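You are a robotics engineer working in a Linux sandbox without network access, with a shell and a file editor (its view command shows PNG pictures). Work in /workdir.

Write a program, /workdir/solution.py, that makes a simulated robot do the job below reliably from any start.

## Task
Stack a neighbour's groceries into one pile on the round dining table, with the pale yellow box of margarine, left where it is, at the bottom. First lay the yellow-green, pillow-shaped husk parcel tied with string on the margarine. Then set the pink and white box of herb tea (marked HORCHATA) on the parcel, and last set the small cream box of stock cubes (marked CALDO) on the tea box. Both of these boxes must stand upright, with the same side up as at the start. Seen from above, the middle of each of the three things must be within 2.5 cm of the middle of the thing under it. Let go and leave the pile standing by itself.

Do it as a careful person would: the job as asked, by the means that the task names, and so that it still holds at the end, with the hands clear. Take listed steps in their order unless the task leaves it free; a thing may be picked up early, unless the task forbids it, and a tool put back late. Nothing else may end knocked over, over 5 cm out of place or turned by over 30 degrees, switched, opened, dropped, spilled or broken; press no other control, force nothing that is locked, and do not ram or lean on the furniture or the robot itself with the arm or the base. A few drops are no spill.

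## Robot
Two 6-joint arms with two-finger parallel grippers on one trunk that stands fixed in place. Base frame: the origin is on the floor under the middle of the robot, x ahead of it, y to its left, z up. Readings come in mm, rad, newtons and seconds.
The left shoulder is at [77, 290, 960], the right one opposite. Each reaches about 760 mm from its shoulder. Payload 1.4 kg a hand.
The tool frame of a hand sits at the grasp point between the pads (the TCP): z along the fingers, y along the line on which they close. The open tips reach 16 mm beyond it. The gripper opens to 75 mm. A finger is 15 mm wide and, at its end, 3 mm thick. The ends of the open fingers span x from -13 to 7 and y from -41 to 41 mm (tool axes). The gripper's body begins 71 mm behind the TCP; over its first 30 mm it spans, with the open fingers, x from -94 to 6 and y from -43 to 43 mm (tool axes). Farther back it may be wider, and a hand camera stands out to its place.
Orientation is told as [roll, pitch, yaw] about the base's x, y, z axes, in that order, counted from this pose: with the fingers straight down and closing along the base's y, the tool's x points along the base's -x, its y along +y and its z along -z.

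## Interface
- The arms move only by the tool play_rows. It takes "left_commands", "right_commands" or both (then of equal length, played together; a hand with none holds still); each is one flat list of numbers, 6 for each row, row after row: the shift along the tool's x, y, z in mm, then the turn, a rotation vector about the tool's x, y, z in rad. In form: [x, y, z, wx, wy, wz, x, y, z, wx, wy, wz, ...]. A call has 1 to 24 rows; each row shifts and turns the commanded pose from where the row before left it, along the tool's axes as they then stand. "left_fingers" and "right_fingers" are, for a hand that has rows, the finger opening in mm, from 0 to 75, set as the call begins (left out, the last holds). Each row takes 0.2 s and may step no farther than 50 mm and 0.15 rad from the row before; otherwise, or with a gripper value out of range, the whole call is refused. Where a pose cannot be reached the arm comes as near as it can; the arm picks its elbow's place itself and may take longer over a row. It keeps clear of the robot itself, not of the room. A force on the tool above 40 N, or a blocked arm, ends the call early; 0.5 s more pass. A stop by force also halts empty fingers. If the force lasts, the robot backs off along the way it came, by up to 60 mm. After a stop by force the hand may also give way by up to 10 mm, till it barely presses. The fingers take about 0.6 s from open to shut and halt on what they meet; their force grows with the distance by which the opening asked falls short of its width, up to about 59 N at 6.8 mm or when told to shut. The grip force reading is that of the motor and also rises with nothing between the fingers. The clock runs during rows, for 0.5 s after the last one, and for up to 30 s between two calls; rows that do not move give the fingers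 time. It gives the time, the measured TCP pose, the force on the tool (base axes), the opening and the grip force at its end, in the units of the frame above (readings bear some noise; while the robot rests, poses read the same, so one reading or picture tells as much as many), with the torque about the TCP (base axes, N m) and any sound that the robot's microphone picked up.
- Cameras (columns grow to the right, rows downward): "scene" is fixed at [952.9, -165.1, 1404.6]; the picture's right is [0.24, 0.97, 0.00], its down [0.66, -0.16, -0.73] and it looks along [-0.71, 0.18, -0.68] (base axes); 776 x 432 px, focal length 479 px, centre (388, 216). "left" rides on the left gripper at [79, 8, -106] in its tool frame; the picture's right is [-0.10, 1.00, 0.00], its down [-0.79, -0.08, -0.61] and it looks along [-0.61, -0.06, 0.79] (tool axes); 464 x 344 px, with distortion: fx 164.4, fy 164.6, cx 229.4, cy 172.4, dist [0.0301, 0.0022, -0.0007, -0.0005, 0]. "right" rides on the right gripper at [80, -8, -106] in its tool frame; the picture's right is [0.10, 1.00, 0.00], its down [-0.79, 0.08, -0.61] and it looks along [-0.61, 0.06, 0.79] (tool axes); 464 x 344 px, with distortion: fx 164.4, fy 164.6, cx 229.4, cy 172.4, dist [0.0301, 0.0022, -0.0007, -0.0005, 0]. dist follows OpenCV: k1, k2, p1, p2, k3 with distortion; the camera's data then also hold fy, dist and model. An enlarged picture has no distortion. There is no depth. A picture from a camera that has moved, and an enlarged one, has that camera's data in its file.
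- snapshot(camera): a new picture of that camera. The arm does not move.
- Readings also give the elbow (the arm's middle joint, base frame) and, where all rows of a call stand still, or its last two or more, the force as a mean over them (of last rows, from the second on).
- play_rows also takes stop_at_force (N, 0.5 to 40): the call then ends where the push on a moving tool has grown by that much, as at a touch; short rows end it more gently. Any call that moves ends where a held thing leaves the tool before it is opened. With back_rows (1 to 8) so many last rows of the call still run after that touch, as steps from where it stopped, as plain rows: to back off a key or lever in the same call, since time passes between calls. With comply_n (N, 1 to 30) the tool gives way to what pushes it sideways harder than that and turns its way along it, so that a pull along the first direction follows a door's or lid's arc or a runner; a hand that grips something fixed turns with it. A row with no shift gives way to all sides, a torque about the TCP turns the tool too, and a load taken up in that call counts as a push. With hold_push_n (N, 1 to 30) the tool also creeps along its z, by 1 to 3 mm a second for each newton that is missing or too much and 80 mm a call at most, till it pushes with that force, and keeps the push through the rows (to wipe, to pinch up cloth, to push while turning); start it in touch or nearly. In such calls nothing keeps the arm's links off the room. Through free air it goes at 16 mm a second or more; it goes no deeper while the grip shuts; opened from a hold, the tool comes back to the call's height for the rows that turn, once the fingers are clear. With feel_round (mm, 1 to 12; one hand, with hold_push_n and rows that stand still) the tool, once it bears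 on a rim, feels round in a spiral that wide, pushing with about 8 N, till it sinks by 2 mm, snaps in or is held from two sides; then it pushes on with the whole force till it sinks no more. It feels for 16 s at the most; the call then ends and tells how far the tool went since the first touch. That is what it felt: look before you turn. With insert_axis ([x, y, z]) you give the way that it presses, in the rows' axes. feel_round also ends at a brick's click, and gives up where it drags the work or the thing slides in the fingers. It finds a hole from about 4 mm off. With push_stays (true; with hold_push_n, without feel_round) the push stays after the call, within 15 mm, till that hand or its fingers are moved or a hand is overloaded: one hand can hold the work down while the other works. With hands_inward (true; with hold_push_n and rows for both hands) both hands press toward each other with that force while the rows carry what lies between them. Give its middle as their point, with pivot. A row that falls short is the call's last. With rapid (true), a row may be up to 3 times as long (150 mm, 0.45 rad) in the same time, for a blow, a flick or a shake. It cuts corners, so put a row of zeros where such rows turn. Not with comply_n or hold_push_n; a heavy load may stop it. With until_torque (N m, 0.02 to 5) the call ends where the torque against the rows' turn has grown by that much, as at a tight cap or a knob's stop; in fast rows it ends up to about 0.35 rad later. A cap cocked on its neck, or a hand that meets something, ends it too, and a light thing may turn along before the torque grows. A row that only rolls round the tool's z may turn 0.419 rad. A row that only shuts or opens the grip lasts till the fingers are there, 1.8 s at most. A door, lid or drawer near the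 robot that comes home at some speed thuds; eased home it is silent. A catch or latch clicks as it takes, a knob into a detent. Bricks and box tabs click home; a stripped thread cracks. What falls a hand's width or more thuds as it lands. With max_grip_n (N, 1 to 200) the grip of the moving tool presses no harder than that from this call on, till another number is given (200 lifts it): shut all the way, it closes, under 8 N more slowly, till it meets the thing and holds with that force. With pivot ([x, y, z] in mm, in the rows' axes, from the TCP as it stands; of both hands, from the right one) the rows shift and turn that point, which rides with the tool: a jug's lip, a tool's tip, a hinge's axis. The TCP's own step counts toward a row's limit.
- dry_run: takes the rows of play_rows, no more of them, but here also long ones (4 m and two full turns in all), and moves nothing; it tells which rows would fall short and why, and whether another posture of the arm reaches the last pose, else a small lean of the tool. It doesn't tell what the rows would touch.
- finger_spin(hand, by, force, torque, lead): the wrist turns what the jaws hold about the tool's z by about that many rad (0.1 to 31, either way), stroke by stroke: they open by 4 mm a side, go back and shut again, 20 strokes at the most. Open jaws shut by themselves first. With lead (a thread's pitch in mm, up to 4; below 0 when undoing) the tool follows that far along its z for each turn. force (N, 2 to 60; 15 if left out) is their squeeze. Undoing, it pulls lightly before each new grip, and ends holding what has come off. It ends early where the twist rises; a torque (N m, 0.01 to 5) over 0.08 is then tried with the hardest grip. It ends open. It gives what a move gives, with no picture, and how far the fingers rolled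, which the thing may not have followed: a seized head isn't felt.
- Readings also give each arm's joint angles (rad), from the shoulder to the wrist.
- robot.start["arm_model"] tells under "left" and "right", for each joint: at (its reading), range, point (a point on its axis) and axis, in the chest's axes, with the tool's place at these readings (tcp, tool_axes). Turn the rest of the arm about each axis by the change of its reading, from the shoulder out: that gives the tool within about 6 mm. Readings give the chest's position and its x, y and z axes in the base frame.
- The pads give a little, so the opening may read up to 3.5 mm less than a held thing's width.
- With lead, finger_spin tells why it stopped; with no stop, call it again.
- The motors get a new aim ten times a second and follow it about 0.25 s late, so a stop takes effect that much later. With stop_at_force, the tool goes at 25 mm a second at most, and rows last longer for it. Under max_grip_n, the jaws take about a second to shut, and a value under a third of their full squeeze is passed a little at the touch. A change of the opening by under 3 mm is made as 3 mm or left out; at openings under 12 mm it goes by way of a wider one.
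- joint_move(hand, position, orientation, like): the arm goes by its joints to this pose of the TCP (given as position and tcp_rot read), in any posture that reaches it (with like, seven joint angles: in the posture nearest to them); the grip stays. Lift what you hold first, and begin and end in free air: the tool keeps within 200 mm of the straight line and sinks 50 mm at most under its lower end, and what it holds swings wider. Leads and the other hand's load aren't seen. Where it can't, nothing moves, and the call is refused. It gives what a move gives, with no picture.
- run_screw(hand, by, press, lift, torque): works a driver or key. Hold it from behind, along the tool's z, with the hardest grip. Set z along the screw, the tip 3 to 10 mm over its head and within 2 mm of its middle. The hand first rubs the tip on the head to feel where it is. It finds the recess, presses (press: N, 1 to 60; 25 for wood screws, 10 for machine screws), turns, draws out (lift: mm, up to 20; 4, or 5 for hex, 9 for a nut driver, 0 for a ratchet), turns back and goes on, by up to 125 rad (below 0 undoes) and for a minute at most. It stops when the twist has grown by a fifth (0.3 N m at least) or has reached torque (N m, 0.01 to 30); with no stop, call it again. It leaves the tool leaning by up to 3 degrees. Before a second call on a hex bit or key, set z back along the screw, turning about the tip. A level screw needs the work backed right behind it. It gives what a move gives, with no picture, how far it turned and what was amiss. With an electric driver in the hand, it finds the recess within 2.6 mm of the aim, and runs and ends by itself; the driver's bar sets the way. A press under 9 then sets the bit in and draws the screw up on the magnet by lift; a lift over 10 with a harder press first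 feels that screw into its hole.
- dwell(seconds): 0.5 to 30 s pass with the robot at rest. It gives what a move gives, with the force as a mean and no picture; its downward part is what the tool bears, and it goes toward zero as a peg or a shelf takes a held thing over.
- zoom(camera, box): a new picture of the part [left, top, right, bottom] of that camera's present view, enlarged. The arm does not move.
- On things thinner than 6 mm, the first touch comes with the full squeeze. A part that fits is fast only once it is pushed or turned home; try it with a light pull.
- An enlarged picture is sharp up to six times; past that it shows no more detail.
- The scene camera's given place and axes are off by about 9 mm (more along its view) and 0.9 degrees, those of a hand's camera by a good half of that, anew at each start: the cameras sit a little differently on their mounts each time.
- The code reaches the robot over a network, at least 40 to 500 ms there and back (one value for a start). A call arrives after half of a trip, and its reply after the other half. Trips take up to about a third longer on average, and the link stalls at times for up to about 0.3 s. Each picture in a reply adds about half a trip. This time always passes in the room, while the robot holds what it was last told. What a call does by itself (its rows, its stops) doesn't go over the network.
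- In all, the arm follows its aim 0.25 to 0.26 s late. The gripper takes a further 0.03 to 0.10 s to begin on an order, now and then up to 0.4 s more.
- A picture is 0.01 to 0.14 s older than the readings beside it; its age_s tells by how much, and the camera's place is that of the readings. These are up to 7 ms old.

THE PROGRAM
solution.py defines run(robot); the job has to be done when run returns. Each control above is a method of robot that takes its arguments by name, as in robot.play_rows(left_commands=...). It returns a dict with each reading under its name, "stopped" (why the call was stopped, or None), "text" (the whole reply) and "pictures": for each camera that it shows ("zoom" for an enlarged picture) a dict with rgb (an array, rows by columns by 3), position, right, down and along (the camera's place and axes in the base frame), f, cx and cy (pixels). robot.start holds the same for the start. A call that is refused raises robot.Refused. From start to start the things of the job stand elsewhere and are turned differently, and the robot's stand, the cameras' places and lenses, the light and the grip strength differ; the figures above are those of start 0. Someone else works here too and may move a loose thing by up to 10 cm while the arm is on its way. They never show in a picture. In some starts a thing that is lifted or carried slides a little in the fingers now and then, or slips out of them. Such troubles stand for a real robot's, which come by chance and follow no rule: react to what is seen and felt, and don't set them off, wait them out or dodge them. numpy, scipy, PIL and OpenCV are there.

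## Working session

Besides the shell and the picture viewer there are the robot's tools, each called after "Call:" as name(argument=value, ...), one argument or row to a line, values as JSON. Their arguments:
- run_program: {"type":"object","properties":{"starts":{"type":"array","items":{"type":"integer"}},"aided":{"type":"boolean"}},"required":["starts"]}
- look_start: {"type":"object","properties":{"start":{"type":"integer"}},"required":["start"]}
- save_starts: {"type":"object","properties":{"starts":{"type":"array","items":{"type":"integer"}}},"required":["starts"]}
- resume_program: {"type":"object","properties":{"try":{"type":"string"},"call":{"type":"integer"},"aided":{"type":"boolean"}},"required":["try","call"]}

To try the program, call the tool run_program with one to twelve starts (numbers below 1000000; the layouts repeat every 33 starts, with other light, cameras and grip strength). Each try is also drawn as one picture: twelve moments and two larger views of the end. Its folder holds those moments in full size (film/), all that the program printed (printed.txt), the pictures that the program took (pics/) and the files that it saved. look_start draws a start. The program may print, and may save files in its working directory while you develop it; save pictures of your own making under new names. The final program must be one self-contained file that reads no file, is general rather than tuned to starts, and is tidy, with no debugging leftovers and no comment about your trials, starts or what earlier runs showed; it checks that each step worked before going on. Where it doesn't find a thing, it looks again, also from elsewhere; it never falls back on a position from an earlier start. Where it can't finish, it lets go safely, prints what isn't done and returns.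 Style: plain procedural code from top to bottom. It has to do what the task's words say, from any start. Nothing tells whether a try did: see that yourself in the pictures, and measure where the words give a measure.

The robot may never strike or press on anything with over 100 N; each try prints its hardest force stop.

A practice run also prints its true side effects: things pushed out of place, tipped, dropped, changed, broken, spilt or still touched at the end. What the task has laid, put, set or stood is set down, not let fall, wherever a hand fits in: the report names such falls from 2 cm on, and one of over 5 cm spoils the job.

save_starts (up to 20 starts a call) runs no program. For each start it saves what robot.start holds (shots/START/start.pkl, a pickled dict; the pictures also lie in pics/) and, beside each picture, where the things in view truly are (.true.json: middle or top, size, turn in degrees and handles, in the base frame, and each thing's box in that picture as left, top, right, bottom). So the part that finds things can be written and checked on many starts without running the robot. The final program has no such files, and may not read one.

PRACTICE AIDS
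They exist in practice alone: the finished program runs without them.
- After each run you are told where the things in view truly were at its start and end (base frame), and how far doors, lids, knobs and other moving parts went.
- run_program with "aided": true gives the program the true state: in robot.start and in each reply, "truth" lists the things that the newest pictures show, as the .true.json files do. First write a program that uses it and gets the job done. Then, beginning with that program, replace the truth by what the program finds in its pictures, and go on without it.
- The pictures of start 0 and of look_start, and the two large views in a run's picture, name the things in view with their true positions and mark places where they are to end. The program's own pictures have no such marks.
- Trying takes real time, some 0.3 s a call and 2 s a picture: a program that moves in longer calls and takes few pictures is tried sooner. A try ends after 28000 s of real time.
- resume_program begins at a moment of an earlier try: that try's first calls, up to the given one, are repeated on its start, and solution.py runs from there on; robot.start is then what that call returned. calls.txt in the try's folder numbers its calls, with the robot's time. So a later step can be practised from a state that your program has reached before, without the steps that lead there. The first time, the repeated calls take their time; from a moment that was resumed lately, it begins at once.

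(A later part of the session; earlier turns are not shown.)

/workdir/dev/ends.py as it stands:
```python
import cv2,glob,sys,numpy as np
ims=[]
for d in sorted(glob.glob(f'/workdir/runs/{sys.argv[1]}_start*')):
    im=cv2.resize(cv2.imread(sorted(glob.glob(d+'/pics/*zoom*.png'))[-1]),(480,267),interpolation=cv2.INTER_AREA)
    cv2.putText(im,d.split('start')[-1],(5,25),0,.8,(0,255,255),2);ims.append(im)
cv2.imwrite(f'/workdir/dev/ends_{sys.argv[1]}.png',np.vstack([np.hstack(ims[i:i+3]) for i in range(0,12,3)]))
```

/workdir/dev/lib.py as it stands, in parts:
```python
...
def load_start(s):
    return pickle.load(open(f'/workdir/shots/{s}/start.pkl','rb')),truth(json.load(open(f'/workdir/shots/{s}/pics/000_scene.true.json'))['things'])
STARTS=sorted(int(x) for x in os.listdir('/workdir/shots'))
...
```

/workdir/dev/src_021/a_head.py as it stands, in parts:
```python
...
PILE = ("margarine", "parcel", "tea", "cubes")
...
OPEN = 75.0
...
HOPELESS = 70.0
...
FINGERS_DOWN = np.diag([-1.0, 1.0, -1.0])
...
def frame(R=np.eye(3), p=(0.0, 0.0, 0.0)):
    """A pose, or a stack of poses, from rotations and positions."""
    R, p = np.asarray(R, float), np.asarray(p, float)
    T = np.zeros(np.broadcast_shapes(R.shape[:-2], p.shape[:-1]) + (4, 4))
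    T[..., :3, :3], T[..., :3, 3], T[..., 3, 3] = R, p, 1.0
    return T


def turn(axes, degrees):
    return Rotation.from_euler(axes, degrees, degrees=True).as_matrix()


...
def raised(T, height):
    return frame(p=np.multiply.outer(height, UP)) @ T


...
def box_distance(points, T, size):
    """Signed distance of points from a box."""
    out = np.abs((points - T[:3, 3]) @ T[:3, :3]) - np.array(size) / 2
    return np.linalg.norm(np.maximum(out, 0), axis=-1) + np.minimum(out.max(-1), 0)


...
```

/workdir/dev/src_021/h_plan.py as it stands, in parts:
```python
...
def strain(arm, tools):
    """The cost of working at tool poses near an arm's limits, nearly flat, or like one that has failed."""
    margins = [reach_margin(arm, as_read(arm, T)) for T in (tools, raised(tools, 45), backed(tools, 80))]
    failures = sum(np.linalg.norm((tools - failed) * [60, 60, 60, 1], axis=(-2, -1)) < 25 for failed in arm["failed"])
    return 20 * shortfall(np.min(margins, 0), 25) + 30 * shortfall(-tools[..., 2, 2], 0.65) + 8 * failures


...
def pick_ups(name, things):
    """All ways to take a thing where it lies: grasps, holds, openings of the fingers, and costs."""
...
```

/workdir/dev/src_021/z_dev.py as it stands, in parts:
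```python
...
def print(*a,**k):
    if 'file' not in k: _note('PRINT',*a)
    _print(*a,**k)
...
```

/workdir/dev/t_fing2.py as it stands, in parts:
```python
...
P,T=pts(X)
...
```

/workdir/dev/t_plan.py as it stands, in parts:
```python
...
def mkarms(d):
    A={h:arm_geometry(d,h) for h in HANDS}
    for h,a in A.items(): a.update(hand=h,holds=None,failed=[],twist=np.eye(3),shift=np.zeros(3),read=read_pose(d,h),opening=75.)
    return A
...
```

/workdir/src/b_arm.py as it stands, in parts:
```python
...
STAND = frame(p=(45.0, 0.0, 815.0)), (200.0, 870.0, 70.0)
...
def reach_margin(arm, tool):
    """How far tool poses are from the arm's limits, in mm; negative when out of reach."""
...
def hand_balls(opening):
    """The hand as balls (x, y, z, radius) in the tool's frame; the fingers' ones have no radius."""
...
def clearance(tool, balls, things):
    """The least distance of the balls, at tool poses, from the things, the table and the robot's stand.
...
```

View /workdir/dev/ends_026.png

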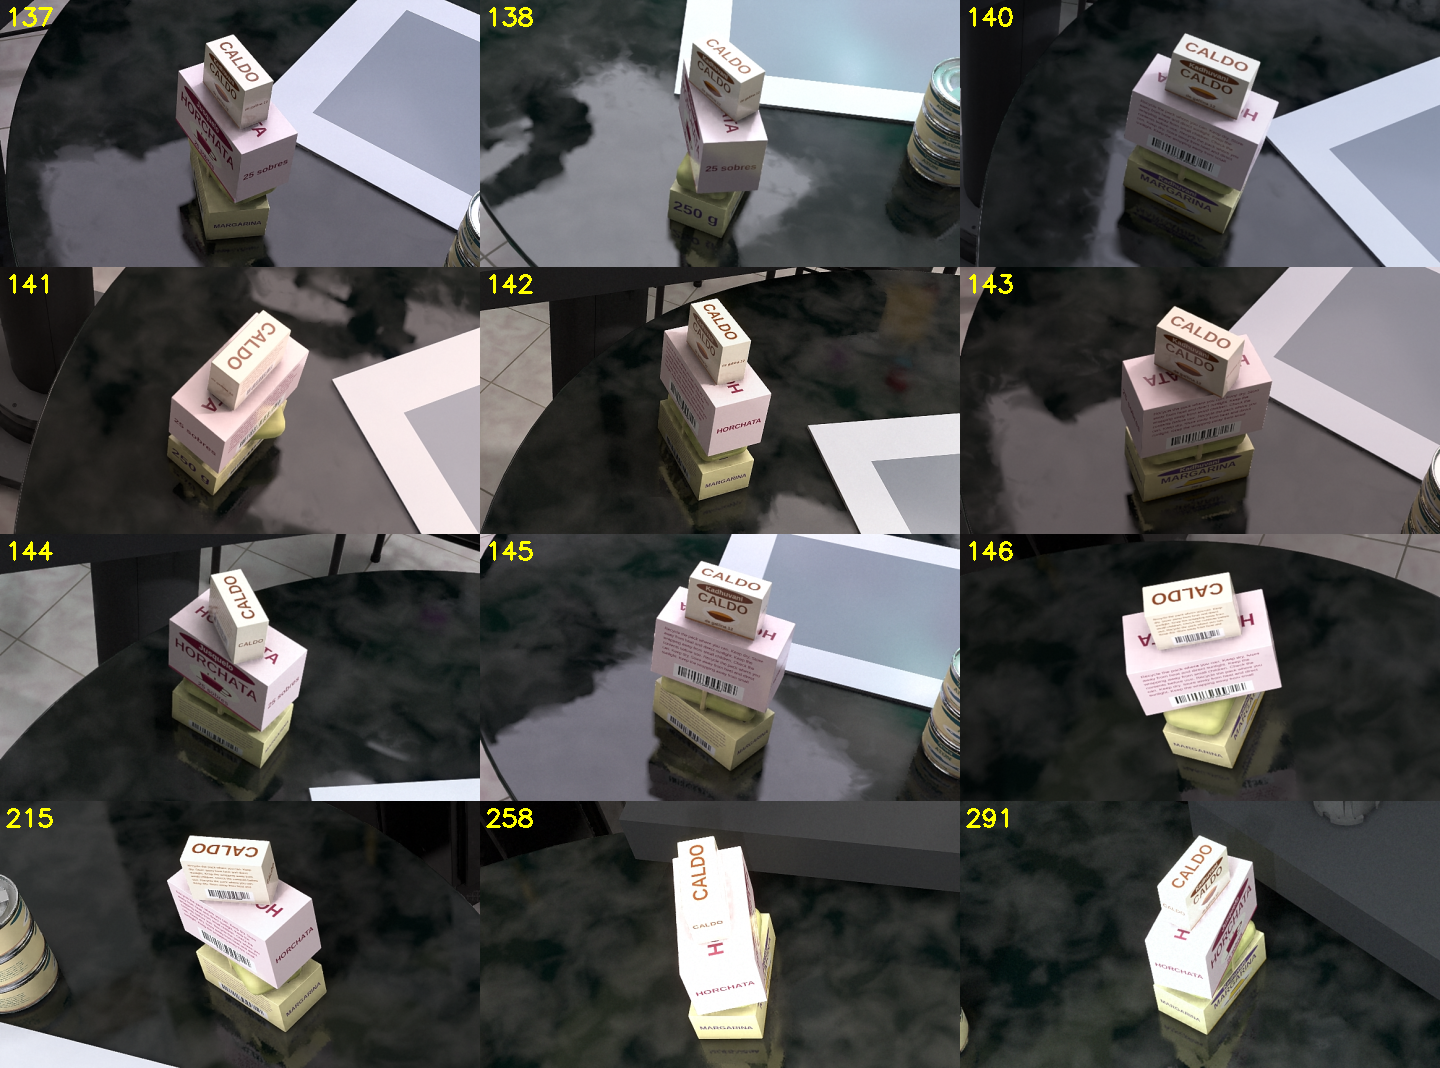

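View /workdir/runs/026_start144/film.png

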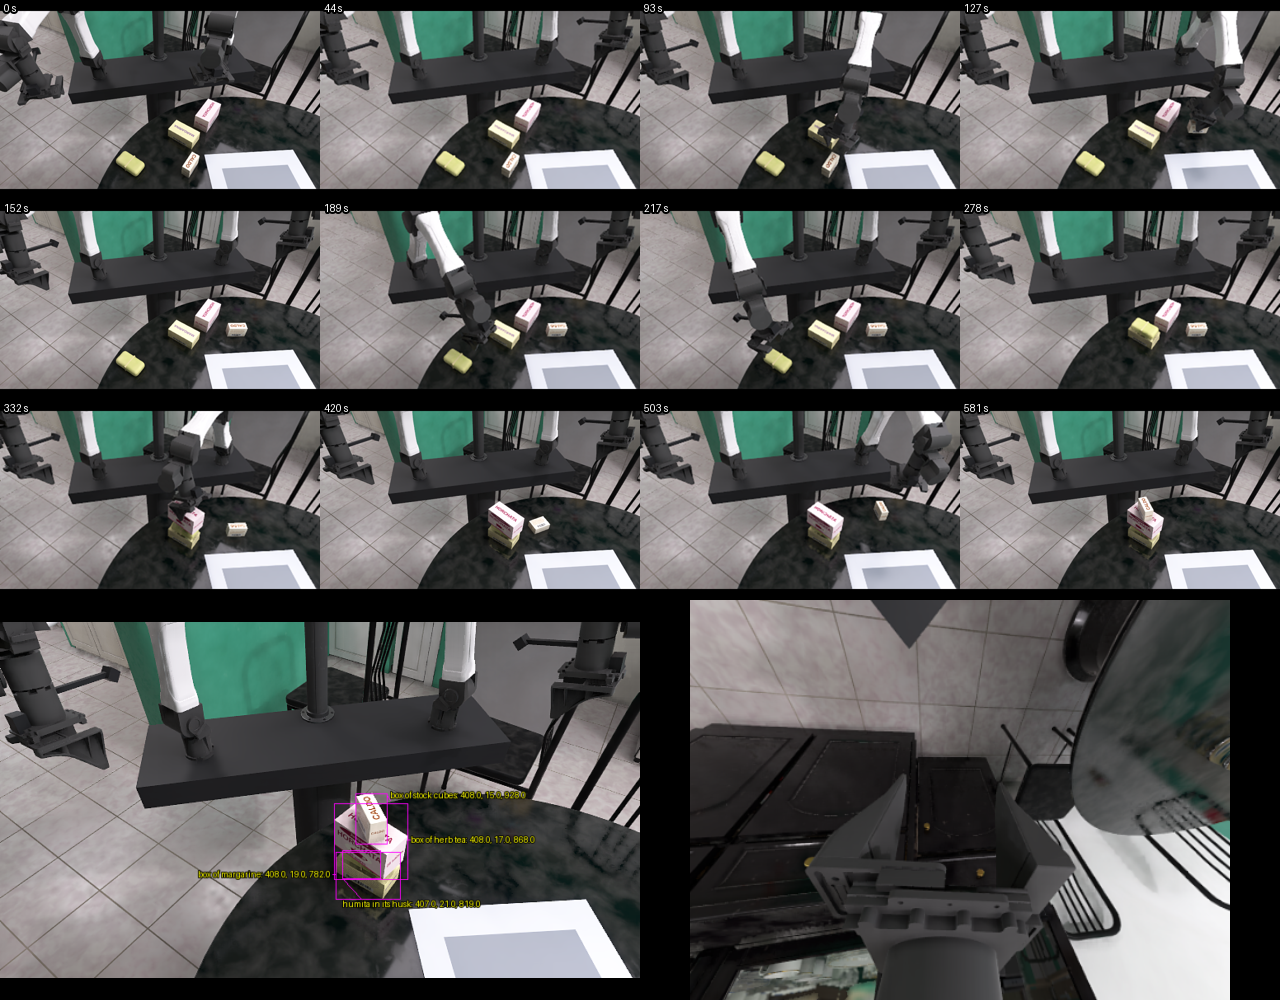

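Call:
run_program(
  starts=[150,153,154,156,160,161,163,164,165,166,167,190],
  aided=false,
)

```text
start 150: the program ran to its end; ended at 255 s after 125 calls; force stops 0; side effects: none; picture: runs/027_start150/film.png
truly, at the start (base frame, mm): humita in its husk middle [490.0, -175.0, 774.0], turned -45.0 degrees; box of margarine middle [499.0, -12.0, 782.0], turned -54.0 degrees; box of herb tea middle [292.0, 138.0, 795.0], turned -45.0 degrees; box of stock cubes middle [326.0, 202.0, 785.0], turned -45.0 degrees
truly, at the end (base frame, mm): humita in its husk middle [499.0, -12.0, 819.0], turned -103.0 degrees; box of margarine middle [498.0, -12.0, 782.0], turned -54.0 degrees; box of herb tea middle [499.0, -15.0, 868.0], turned -14.0 degrees; box of stock cubes middle [498.0, -16.0, 928.0], turned -15.0 degrees
The pile stands.

start 153: the program ran to its end; ended at 377 s after 175 calls; force stops 0; side effects: none; picture: runs/027_start153/film.png
truly, at the start (base frame, mm): humita in its husk middle [630.0, -241.0, 774.0], turned -45.0 degrees; box of margarine middle [585.0, -83.0, 782.0], turned 14.0 degrees; box of herb tea middle [375.0, 148.0, 795.0], turned -45.0 degrees; box of stock cubes middle [508.0, 76.0, 785.0], turned -45.0 degrees
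truly, at the end (base frame, mm): humita in its husk middle [583.0, -83.0, 819.0], turned -76.0 degrees; box of margarine middle [585.0, -83.0, 782.0], turned 14.0 degrees; box of herb tea middle [582.0, -86.0, 868.0], turned -36.0 degrees; box of stock cubes middle [583.0, -84.0, 928.0], turned -177.0 degrees
the hand's camera does not find the parcel where expected
The pile stands.

start 154: the program ran to its end; ended at 328 s after 156 calls; force stops 0; side effects: none; picture: runs/027_start154/film.png
truly, at the start (base frame, mm): humita in its husk middle [482.0, -218.0, 774.0], turned -45.0 degrees; box of margarine middle [378.0, 60.0, 782.0], turned 61.0 degrees; box of herb tea middle [269.0, 244.0, 795.0], turned -45.0 degrees; box of stock cubes middle [499.0, 16.0, 785.0], turned -45.0 degrees
truly, at the end (base frame, mm): humita in its husk middle [378.0, 59.0, 819.0], turned -29.0 degrees; box of margarine middle [378.0, 60.0, 782.0], turned 61.0 degrees; box of herb tea middle [379.0, 60.0, 868.0], turned -119.0 degrees; box of stock cubes middle [379.0, 61.0, 928.0], turned -119.0 degrees
The pile stands.

start 156: the program ran to its end; ended at 348 s after 152 calls; force stops 0; side effects: none; picture: runs/027_start156/film.png
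truly, at the start (base frame, mm): humita in its husk middle [581.0, -219.0, 774.0], turned -45.0 degrees; box of margarine middle [485.0, -18.0, 782.0], turned 161.0 degrees; box of herb tea middle [259.0, 240.0, 795.0], turned -45.0 degrees; box of stock cubes middle [371.0, 165.0, 785.0], turned -45.0 degrees; hardboard table mat middle [715.0, 251.0, 762.0], turned -7.0 degrees
truly, at the end (base frame, mm): humita in its husk middle [485.0, -18.0, 819.0], turned -109.0 degrees; box of margarine middle [485.0, -19.0, 782.0], turned 161.0 degrees; box of herb tea middle [484.0, -18.0, 868.0], turned 161.0 degrees; box of stock cubes middle [483.0, -19.0, 928.0], turned -19.0 degrees
The pile stands.

start 160: the program ran to its end; ended at 317 s after 136 calls; force stops 0; side effects: none; picture: runs/027_start160/film.png
truly, at the start (base frame, mm): humita in its husk middle [578.0, -91.0, 774.0], turned -45.0 degrees; box of margarine middle [498.0, 25.0, 782.0], turned -178.0 degrees; box of herb tea middle [269.0, 248.0, 795.0], turned -45.0 degrees; box of stock cubes middle [347.0, 260.0, 785.0], turned -45.0 degrees
truly, at the end (base frame, mm): humita in its husk middle [499.0, 27.0, 819.0], turned -88.0 degrees; box of margarine middle [498.0, 25.0, 782.0], turned -178.0 degrees; box of herb tea middle [498.0, 26.0, 868.0], turned 2.0 degrees; box of stock cubes middle [496.0, 25.0, 928.0], turned 2.0 degrees
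the hand's camera does not find the tea where expected
The pile stands.

start 161: the program ran to its end; ended at 422 s after 185 calls; force stops 0; side effects: none; picture: runs/027_start161/film.png
truly, at the start (base frame, mm): humita in its husk middle [494.0, -61.0, 774.0], turned -45.0 degrees; box of margarine middle [339.0, 94.0, 782.0], turned 29.0 degrees; box of herb tea middle [235.0, 219.0, 795.0], turned -45.0 degrees; box of stock cubes middle [464.0, 45.0, 785.0], turned -45.0 degrees; hardboard table mat middle [679.0, 287.0, 762.0], turned -7.0 degrees
truly, at the end (base frame, mm): humita in its husk middle [340.0, 94.0, 819.0], turned -61.0 degrees; box of margarine middle [339.0, 94.0, 782.0], turned 29.0 degrees; box of herb tea middle [339.0, 95.0, 868.0], turned 28.0 degrees; box of stock cubes middle [339.0, 94.0, 928.0], turned 28.0 degrees
the cubes slipped out of the fingers
the parcel slipped out of the fingers
The pile stands.

start 163: the program ran to its end; ended at 315 s after 144 calls; force stops 0; side effects: none; picture: runs/027_start163/film.png
truly, at the start (base frame, mm): humita in its husk middle [443.0, -87.0, 774.0], turned -45.0 degrees; box of margarine middle [518.0, 31.0, 782.0], turned -124.0 degrees; box of herb tea middle [297.0, 238.0, 795.0], turned -45.0 degrees; box of stock cubes middle [443.0, 172.0, 785.0], turned -45.0 degrees
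truly, at the end (base frame, mm): humita in its husk middle [522.0, 33.0, 819.0], turned -44.0 degrees; box of margarine middle [518.0, 31.0, 782.0], turned -124.0 degrees; box of herb tea middle [522.0, 30.0, 868.0], turned 14.0 degrees; box of stock cubes middle [521.0, 29.0, 928.0], turned -6.0 degrees
the hand's camera does not find the parcel where expected
The pile stands.

start 164: the program ran to its end; ended at 295 s after 145 calls; force stops 0; side effects: none; picture: runs/027_start164/film.png
truly, at the start (base frame, mm): humita in its husk middle [569.0, -71.0, 774.0], turned -45.0 degrees; box of margarine middle [465.0, -27.0, 782.0], turned 74.0 degrees; box of herb tea middle [256.0, 270.0, 795.0], turned -45.0 degrees; box of stock cubes middle [438.0, 101.0, 785.0], turned -45.0 degrees
truly, at the end (base frame, mm): humita in its husk middle [466.0, -29.0, 819.0], turned -16.0 degrees; box of margarine middle [465.0, -27.0, 782.0], turned 74.0 degrees; box of herb tea middle [476.0, -18.0, 868.0], turned 84.0 degrees; box of stock cubes middle [479.0, -17.0, 928.0], turned -86.0 degrees
the hand's camera does not find the parcel where expected
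The pile stands.

start 165: the program ran to its end; ended at 404 s after 179 calls; force stops 0; side effects: none; picture: runs/027_start165/film.png
truly, at the start (base frame, mm): humita in its husk middle [576.0, -172.0, 774.0], turned -45.0 degrees; box of margarine middle [516.0, -21.0, 782.0], turned -45.0 degrees; box of herb tea middle [412.0, 117.0, 795.0], turned -45.0 degrees; box of stock cubes middle [545.0, 38.0, 785.0], turned -45.0 degrees
truly, at the end (base frame, mm): humita in its husk middle [514.0, -21.0, 819.0], turned -115.0 degrees; box of margarine middle [516.0, -21.0, 782.0], turned -45.0 degrees; box of herb tea middle [516.0, -23.0, 868.0], turned -26.0 degrees; box of stock cubes middle [514.0, -21.0, 928.0], turned -36.0 degrees
the hand's camera does not find the cubes where expected
The pile stands.

start 166: the program ran to its end; ended at 298 s after 139 calls; force stops 0; side effects: none; picture: runs/027_start166/film.png
truly, at the start (base frame, mm): humita in its husk middle [569.0, -190.0, 774.0], turned -45.0 degrees; box of margarine middle [447.0, -69.0, 782.0], turned -140.0 degrees; box of herb tea middle [272.0, 130.0, 795.0], turned -45.0 degrees; box of stock cubes middle [406.0, 42.0, 785.0], turned -45.0 degrees; hardboard table mat middle [680.0, 216.0, 762.0], turned -7.0 degrees
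truly, at the end (base frame, mm): humita in its husk middle [447.0, -71.0, 819.0], turned -50.0 degrees; box of margarine middle [447.0, -69.0, 782.0], turned -140.0 degrees; box of herb tea middle [448.0, -71.0, 868.0], turned -141.0 degrees; box of stock cubes middle [447.0, -70.0, 928.0], turned -12.0 degrees
the hand's camera does not find the tea where expected
The pile stands.

start 167: the program ran to its end; ended at 356 s after 167 calls; force stops 0; side effects: none; picture: runs/027_start167/film.png
truly, at the start (base frame, mm): humita in its husk middle [576.0, -218.0, 774.0], turned -45.0 degrees; box of margarine middle [589.0, -91.0, 782.0], turned -50.0 degrees; box of herb tea middle [363.0, 148.0, 795.0], turned -45.0 degrees; box of stock cubes middle [532.0, 17.0, 785.0], turned -45.0 degrees
truly, at the end (base frame, mm): humita in its husk middle [589.0, -91.0, 819.0], turned -100.0 degrees; box of margarine middle [589.0, -91.0, 782.0], turned -50.0 degrees; box of herb tea middle [587.0, -90.0, 868.0], turned -30.0 degrees; box of stock cubes middle [585.0, -89.0, 928.0], turned 170.0 degrees
The pile stands.

start 190: the program ran to its end; ended at 440 s after 116 calls; force stops 0; side effects: none; picture: runs/027_start190/film.png
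truly, at the start (base frame, mm): humita in its husk middle [721.0, -242.0, 774.0], turned -45.0 degrees; box of margarine middle [590.0, -68.0, 782.0], turned -77.0 degrees; box of herb tea middle [370.0, 197.0, 795.0], turned -45.0 degrees; box of stock cubes middle [453.0, 68.0, 785.0], turned -45.0 degrees
truly, at the end (base frame, mm): humita in its husk middle [791.0, -249.0, 774.0], turned -45.0 degrees; box of margarine middle [590.0, -68.0, 782.0], turned -77.0 degrees; box of herb tea middle [370.0, 197.0, 795.0], turned -45.0 degrees; box of stock cubes middle [444.0, -75.0, 785.0], turned -40.0 degrees
the parcel slipped out of the fingers
the hand's camera does not find the parcel where expected
there is no safe way to move the parcel
there is no safe way to move the parcel
there is no safe way to move the parcel
there is no safe way to move the parcel
Not done: setting the parcel on the margarine.
Not done: setting the tea on the parcel.
Not done: setting the cubes on the tea.
```

```bash
cd /workdir && cmp solution.py dev/solution_026.py && echo "solution.py = 026" && python dev/ends.py 027; python - <<'EOF'
import numpy as np
E={150:[(498,-12),(499,-12),(499,-15),(498,-16)],153:[(585,-83),(583,-83),(582,-86),(583,-84)],154:[(378,60),(378,59),(379,60),(379,61)],
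156:[(485,-19),(485,-18),(484,-18),(483,-19)],160:[(498,25),(499,27),(498,26),(496,25)],161:[(339,94),(340,94),(339,95),(339,94)],
163:[(518,31),(522,33),(522,30),(521,29)],164:[(465,-27),(466,-29),(476,-18),(479,-17)],165:[(516,-21),(514,-21),(516,-23),(514,-21)],
166:[(447,-69),(447,-71),(448,-71),(447,-70)],167:[(589,-91),(589,-91),(587,-90),(585,-89)]}
for s,p in E.items(): print(s,np.linalg.norm(np.diff(p,axis=0),axis=1).round(1))
EOF
ls runs/027_start190/pics/*.png | xargs -n1 basename | sed 's/.png//' | tr '\n' ' '
```

```text
solution.py = 026
150 [1.  3.  1.4]
153 [2.  3.2 2.2]
154 [1.  1.4 1. ]
156 [1.  1.  1.4]
160 [2.2 1.4 2.2]
161 [1.  1.4 1. ]
163 [4.5 3.  1.4]
164 [ 2.2 14.9  3.2]
165 [2.  2.8 2.8]
166 [2.  1.  1.4]
167 [0.  2.2 2.2]
000_left 000_right 000_scene 001_scene 002_zoom 004_left 005_left 006_right 007_right 012_zoom 013_scene 016_left 021_left 029_left 039_left 043_left 045_left 049_left 057_left 061_zoom 062_scene 066_right 072_right 078_right 090_zoom 091_scene 092_zoom 093_scene 097_right 101_right 102_right 108_zoom 109_scene 110_zoom 111_scene 112_zoom 114_scene 115_zoom 116_scene 117_zoom 119_scene 120_zoom 121_scene 123_right 124_right 125_right 126_zoom 129_scene 130_zoom 132_scene 133_zoom 134_scene 136_right 137_right 138_right 139_zoom 142_scene 
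```

View /workdir/runs/027_start190/film.png

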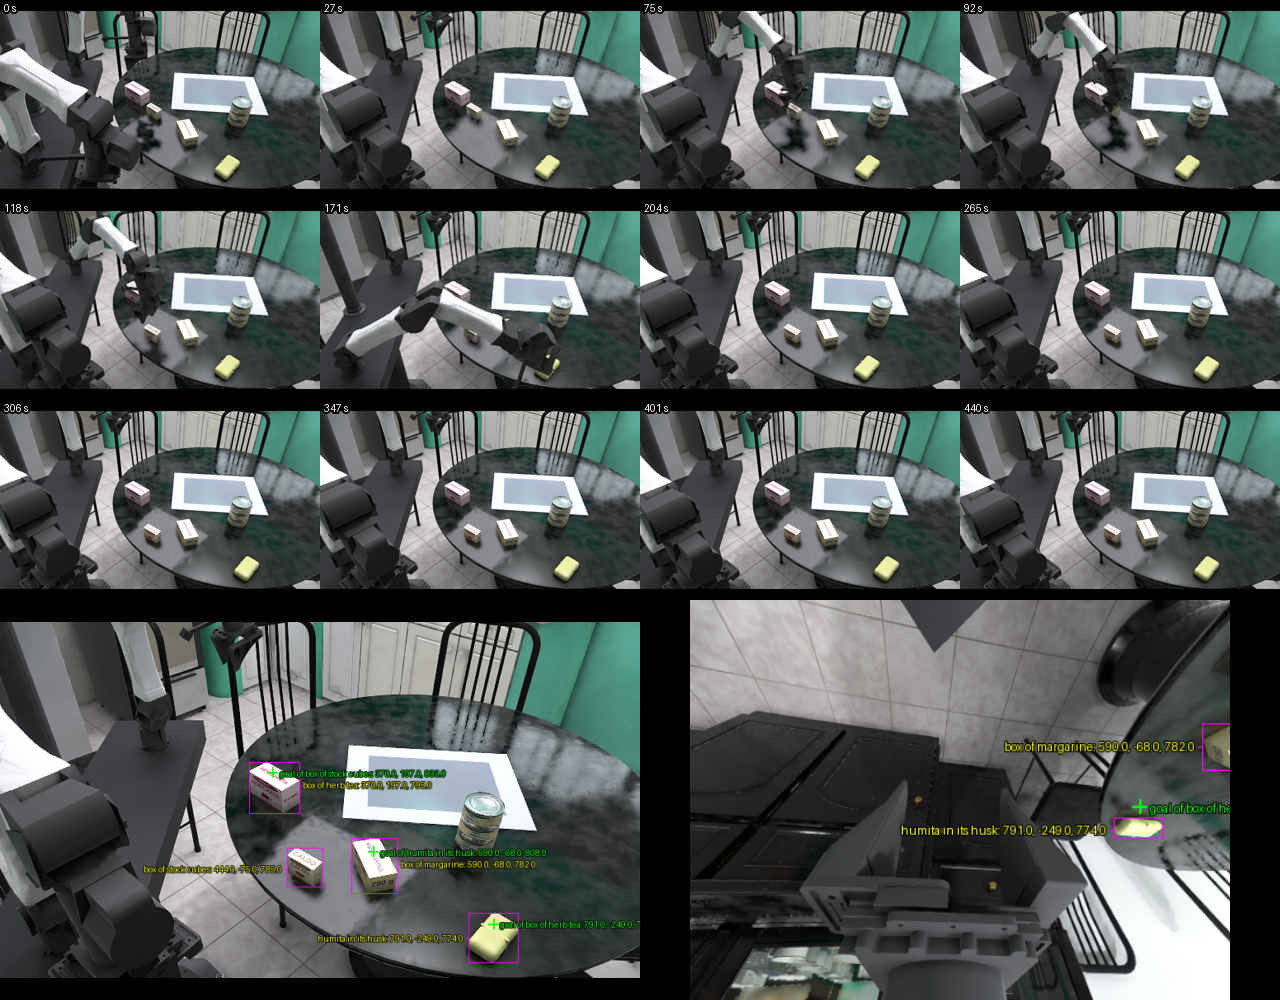

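View /workdir/dev/ends_027.png

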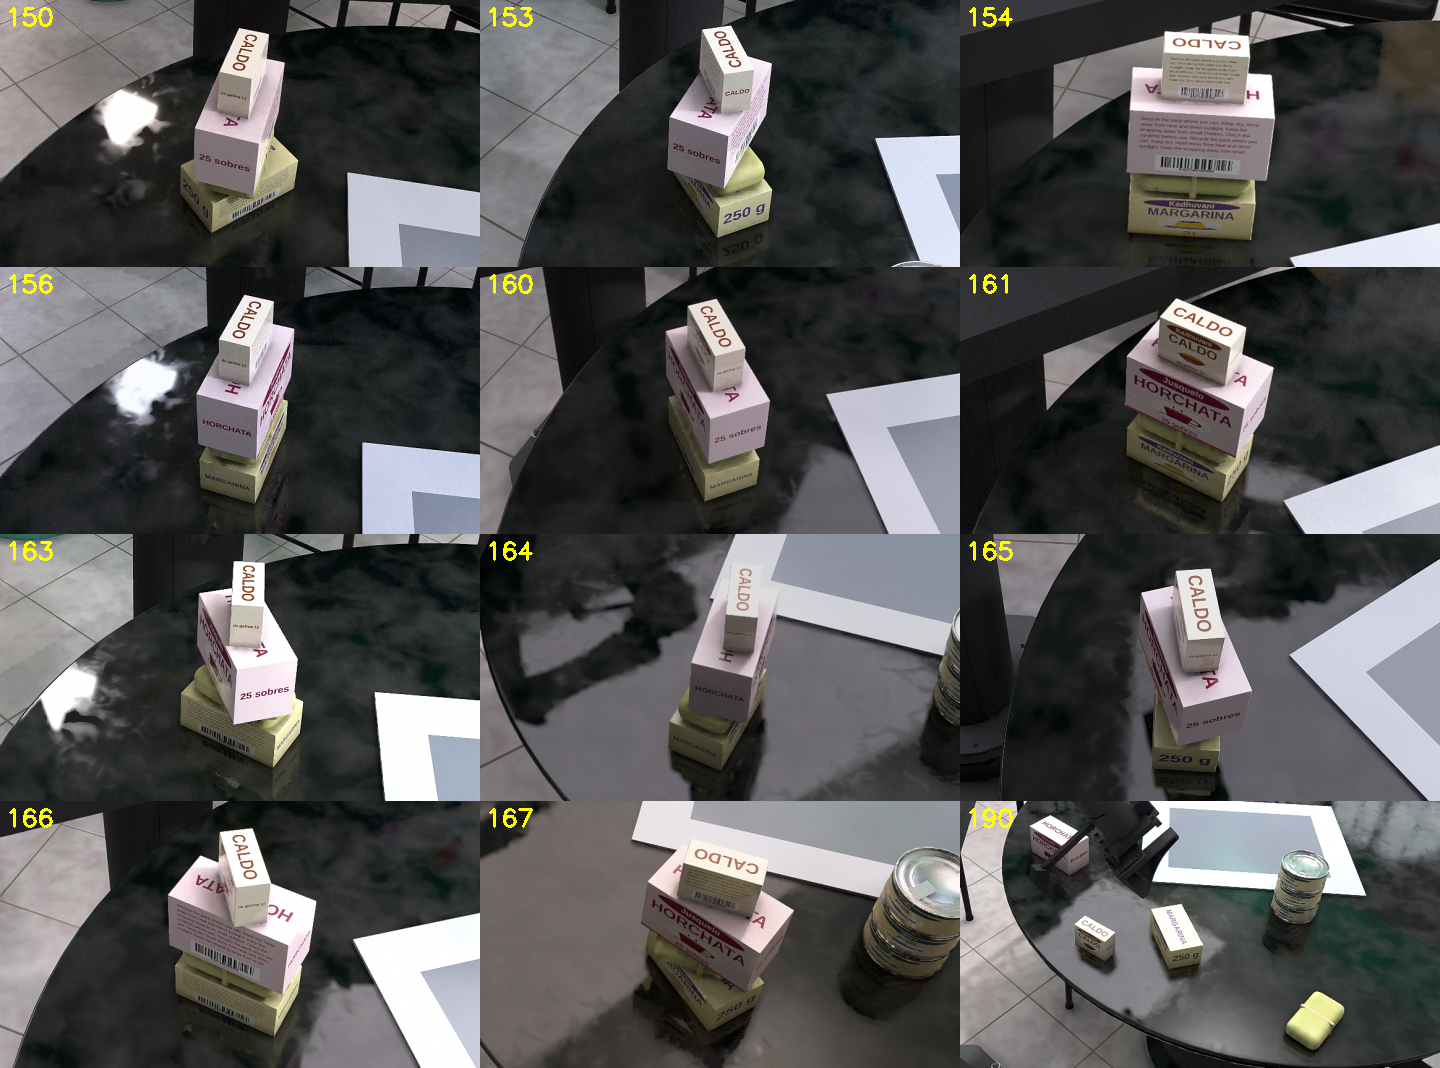

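```bash
cd /workdir/dev && cat > t_far.py <<'EOF'
from lib import *
from t_plan import mkarms
import multiprocessing as mp
def one(s):
    d,W=load_start(s);A=mkarms(d);rng=np.random.default_rng(s);o=[]
    for n in PILE[1:]:
        for a in range(0,360,30):
            for r in (60,95):
                T={n:frame(p=turn('z',a)@[r,0,0])@W[n]}
                if box_distance(T[n][None,:3,3],*STAND).min()<40: continue
                tools,holds,op,c=pick_ups(n,T)
                o.append((n,a,r,min((c+strain(arm,T[n]@tools)).min() for arm in A.values()),T[n][:2,3]))
    return s,o
if __name__=='__main__':
    d,W=load_start(25);arm=mkarms(d)['right'];P=W['parcel'].copy();P[:2,3]=791,-249
    print('skew, along -> best (margin, tilt, camera height over table)')
    for along in (-.3,-.38):
      for skew in (0,10,20,30,40):
        best=[]
        for tilt in (45,50,55,60,65):
            T=P@frame(turn('ZY',[-skew,-tilt])@FINGERS_DOWN,[along*100,0,2])@frame(p=(2,0,-6))
            best.append((tilt,int(reach_margin(arm,T)),int(reach_margin(arm,raised(T,45))),int(clearance(T,hand_balls(OPEN),{}))))
        print(along,skew,best)
    N=B=0
    for s,o in mp.Pool(2).imap(one,[s for s in STARTS if s<33]):
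        bad=[x for x in o if x[3]>HOPELESS-5];N+=len(o);B+=len(bad)
        if bad: print(s,[(x[0],x[4].round().tolist(),int(x[3])) for x in bad])
    print(B,'of',N)
EOF
OMP_NUM_THREADS=1 timeout 575 python t_far.py
```

```text
skew, along -> best (margin, tilt, camera height over table)
-0.3 0 [(45, -68, -72, 17), (50, -55, -58, 4), (55, -42, -44, -8), (60, -31, -32, -22), (65, -20, -20, -35)]
-0.3 10 [(45, -52, -56, 17), (50, -37, -40, 4), (55, -23, -25, -8), (60, -10, -11, -22), (65, 0, 0, -35)]
-0.3 20 [(45, -41, -44, 17), (50, -24, -27, 4), (55, -9, -11, -8), (60, 3, 3, -22), (65, 15, 16, -35)]
-0.3 30 [(45, -33, -36, 17), (50, -16, -18, 4), (55, 0, -1, -8), (60, 13, 13, -22), (65, 25, 26, -35)]
-0.3 40 [(45, -30, -33, 17), (50, -12, -15, 4), (55, 3, 2, -8), (60, 17, 17, -22), (65, 29, 31, -35)]
-0.38 0 [(45, -63, -67, 17), (50, -50, -53, 4), (55, -38, -40, -8), (60, -26, -27, -22), (65, -16, -15, -35)]
-0.38 10 [(45, -47, -51, 17), (50, -32, -35, 4), (55, -18, -20, -8), (60, -5, -6, -22), (65, 4, 5, -35)]
-0.38 20 [(45, -35, -39, 17), (50, -19, -21, 4), (55, -4, -5, -8), (60, 9, 8, -22), (65, 20, 21, -35)]
-0.38 30 [(45, -27, -31, 17), (50, -10, -13, 4), (55, 4, 3, -8), (60, 18, 18, -22), (65, 30, 32, -35)]
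-0.38 40 [(45, -24, -27, 17), (50, -6, -9, 4), (55, 9, 7, -8), (60, 23, 23, -22), (65, 35, 36, -35)]
25 [('parcel', [781.0, -242.0], 151), ('parcel', [816.0, -242.0], 237), ('parcel', [773.0, -212.0], 117), ('parcel', [803.0, -194.0], 217), ('parcel', [768.0, -160.0], 109), ('parcel', [751.0, -294.0], 70), ('parcel', [768.0, -324.0], 123), ('parcel', [773.0, -272.0], 129), ('parcel', [803.0, -290.0], 212)]
27 [('tea', [187.0, 38.0], 178)]
10 of 2268
```

```bash
cd /workdir && cmp solution.py runs/027_start190/solution.py && cmp solution.py runs/026_start137/solution.py && echo "solution.py is the file tried in runs 026 and 027"; grep -n -i -E "truth|pickle|open\(|imwrite|DEV|TODO|debug|sleep|trial run|layout" solution.py; grep -n "^import\|^from\|print(" solution.py; python - <<'EOF'
import ast,re
s=open('solution.py').read();t=ast.parse(s)
names=[n.name for n in t.body if isinstance(n,(ast.FunctionDef,ast.ClassDef))]+[x.id for n in t.body if isinstance(n,ast.Assign) for x in ast.walk(n.targets[0]) if isinstance(x,ast.Name)]
print('unused:',[n for n in names if len(re.findall(r'\b'+n+r'\b',s))<2 and n!='run'],'| longest line',max(map(len,s.splitlines())))
EOF
echo slips: $(cat runs/02[67]_start*/printed.txt | grep -c slipped) in $(grep -l slipped runs/02[67]_start*/printed.txt | wc -l) tries
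```

```text
solution.py is the file tried in runs 026 and 027
519:    deviation = np.linalg.norm((np.array([green - blue, red - green]) - usual) / scatter)
520:    return min(1.0, 0.12 * max(0.0, deviation - 1.7) + 1.5 * max(0.0, (colours.min(1) > 240).mean() - 0.8))
7:import itertools
9:import cv2
10:import numpy as np
11:from scipy.optimize import least_squares
12:from scipy.signal import detrend
13:from scipy.sparse import coo_matrix
14:from scipy.sparse.csgraph import dijkstra
15:from scipy.spatial import ConvexHull
16:from scipy.spatial.distance import cdist
17:from scipy.spatial.transform import Rotation
980:def read_print(job, view, name, solids):
1015:            read_print(job, view, name, solids)
1354:    read_print(job, arm["view"], name, hand_and_load(arm, tool_pose(arm)))
1475:            print(trouble)
1486:        print(trouble)
1527:            print(trouble)
1532:        print(f"Not done: setting the {name} on the {below}.")
1534:        print("The pile stands.")
unused: [] | longest line 120
slips: 6 in 4 tries
```

View /workdir/runs/027_start161/film.png

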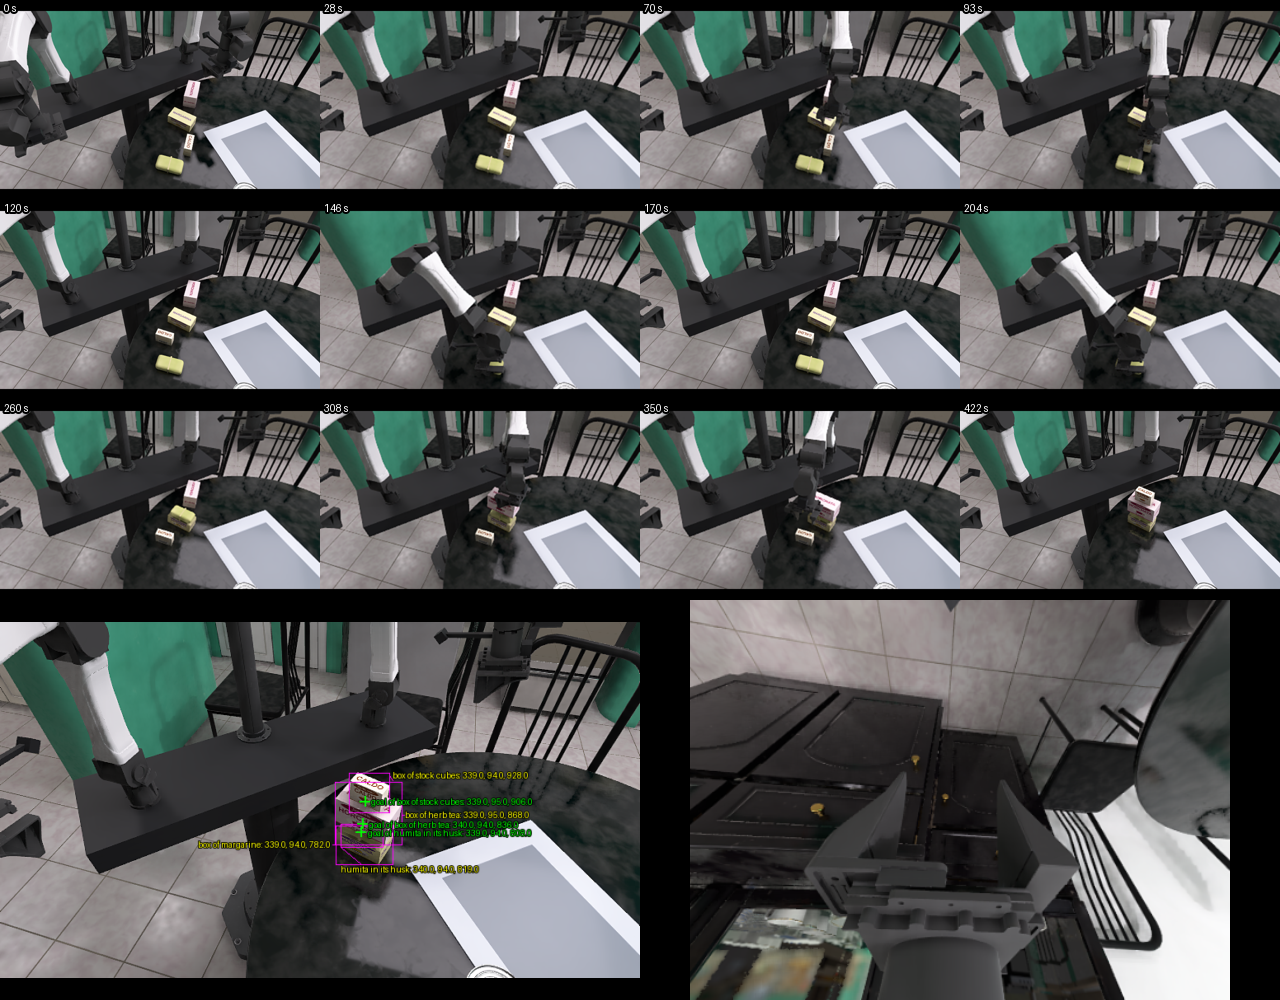

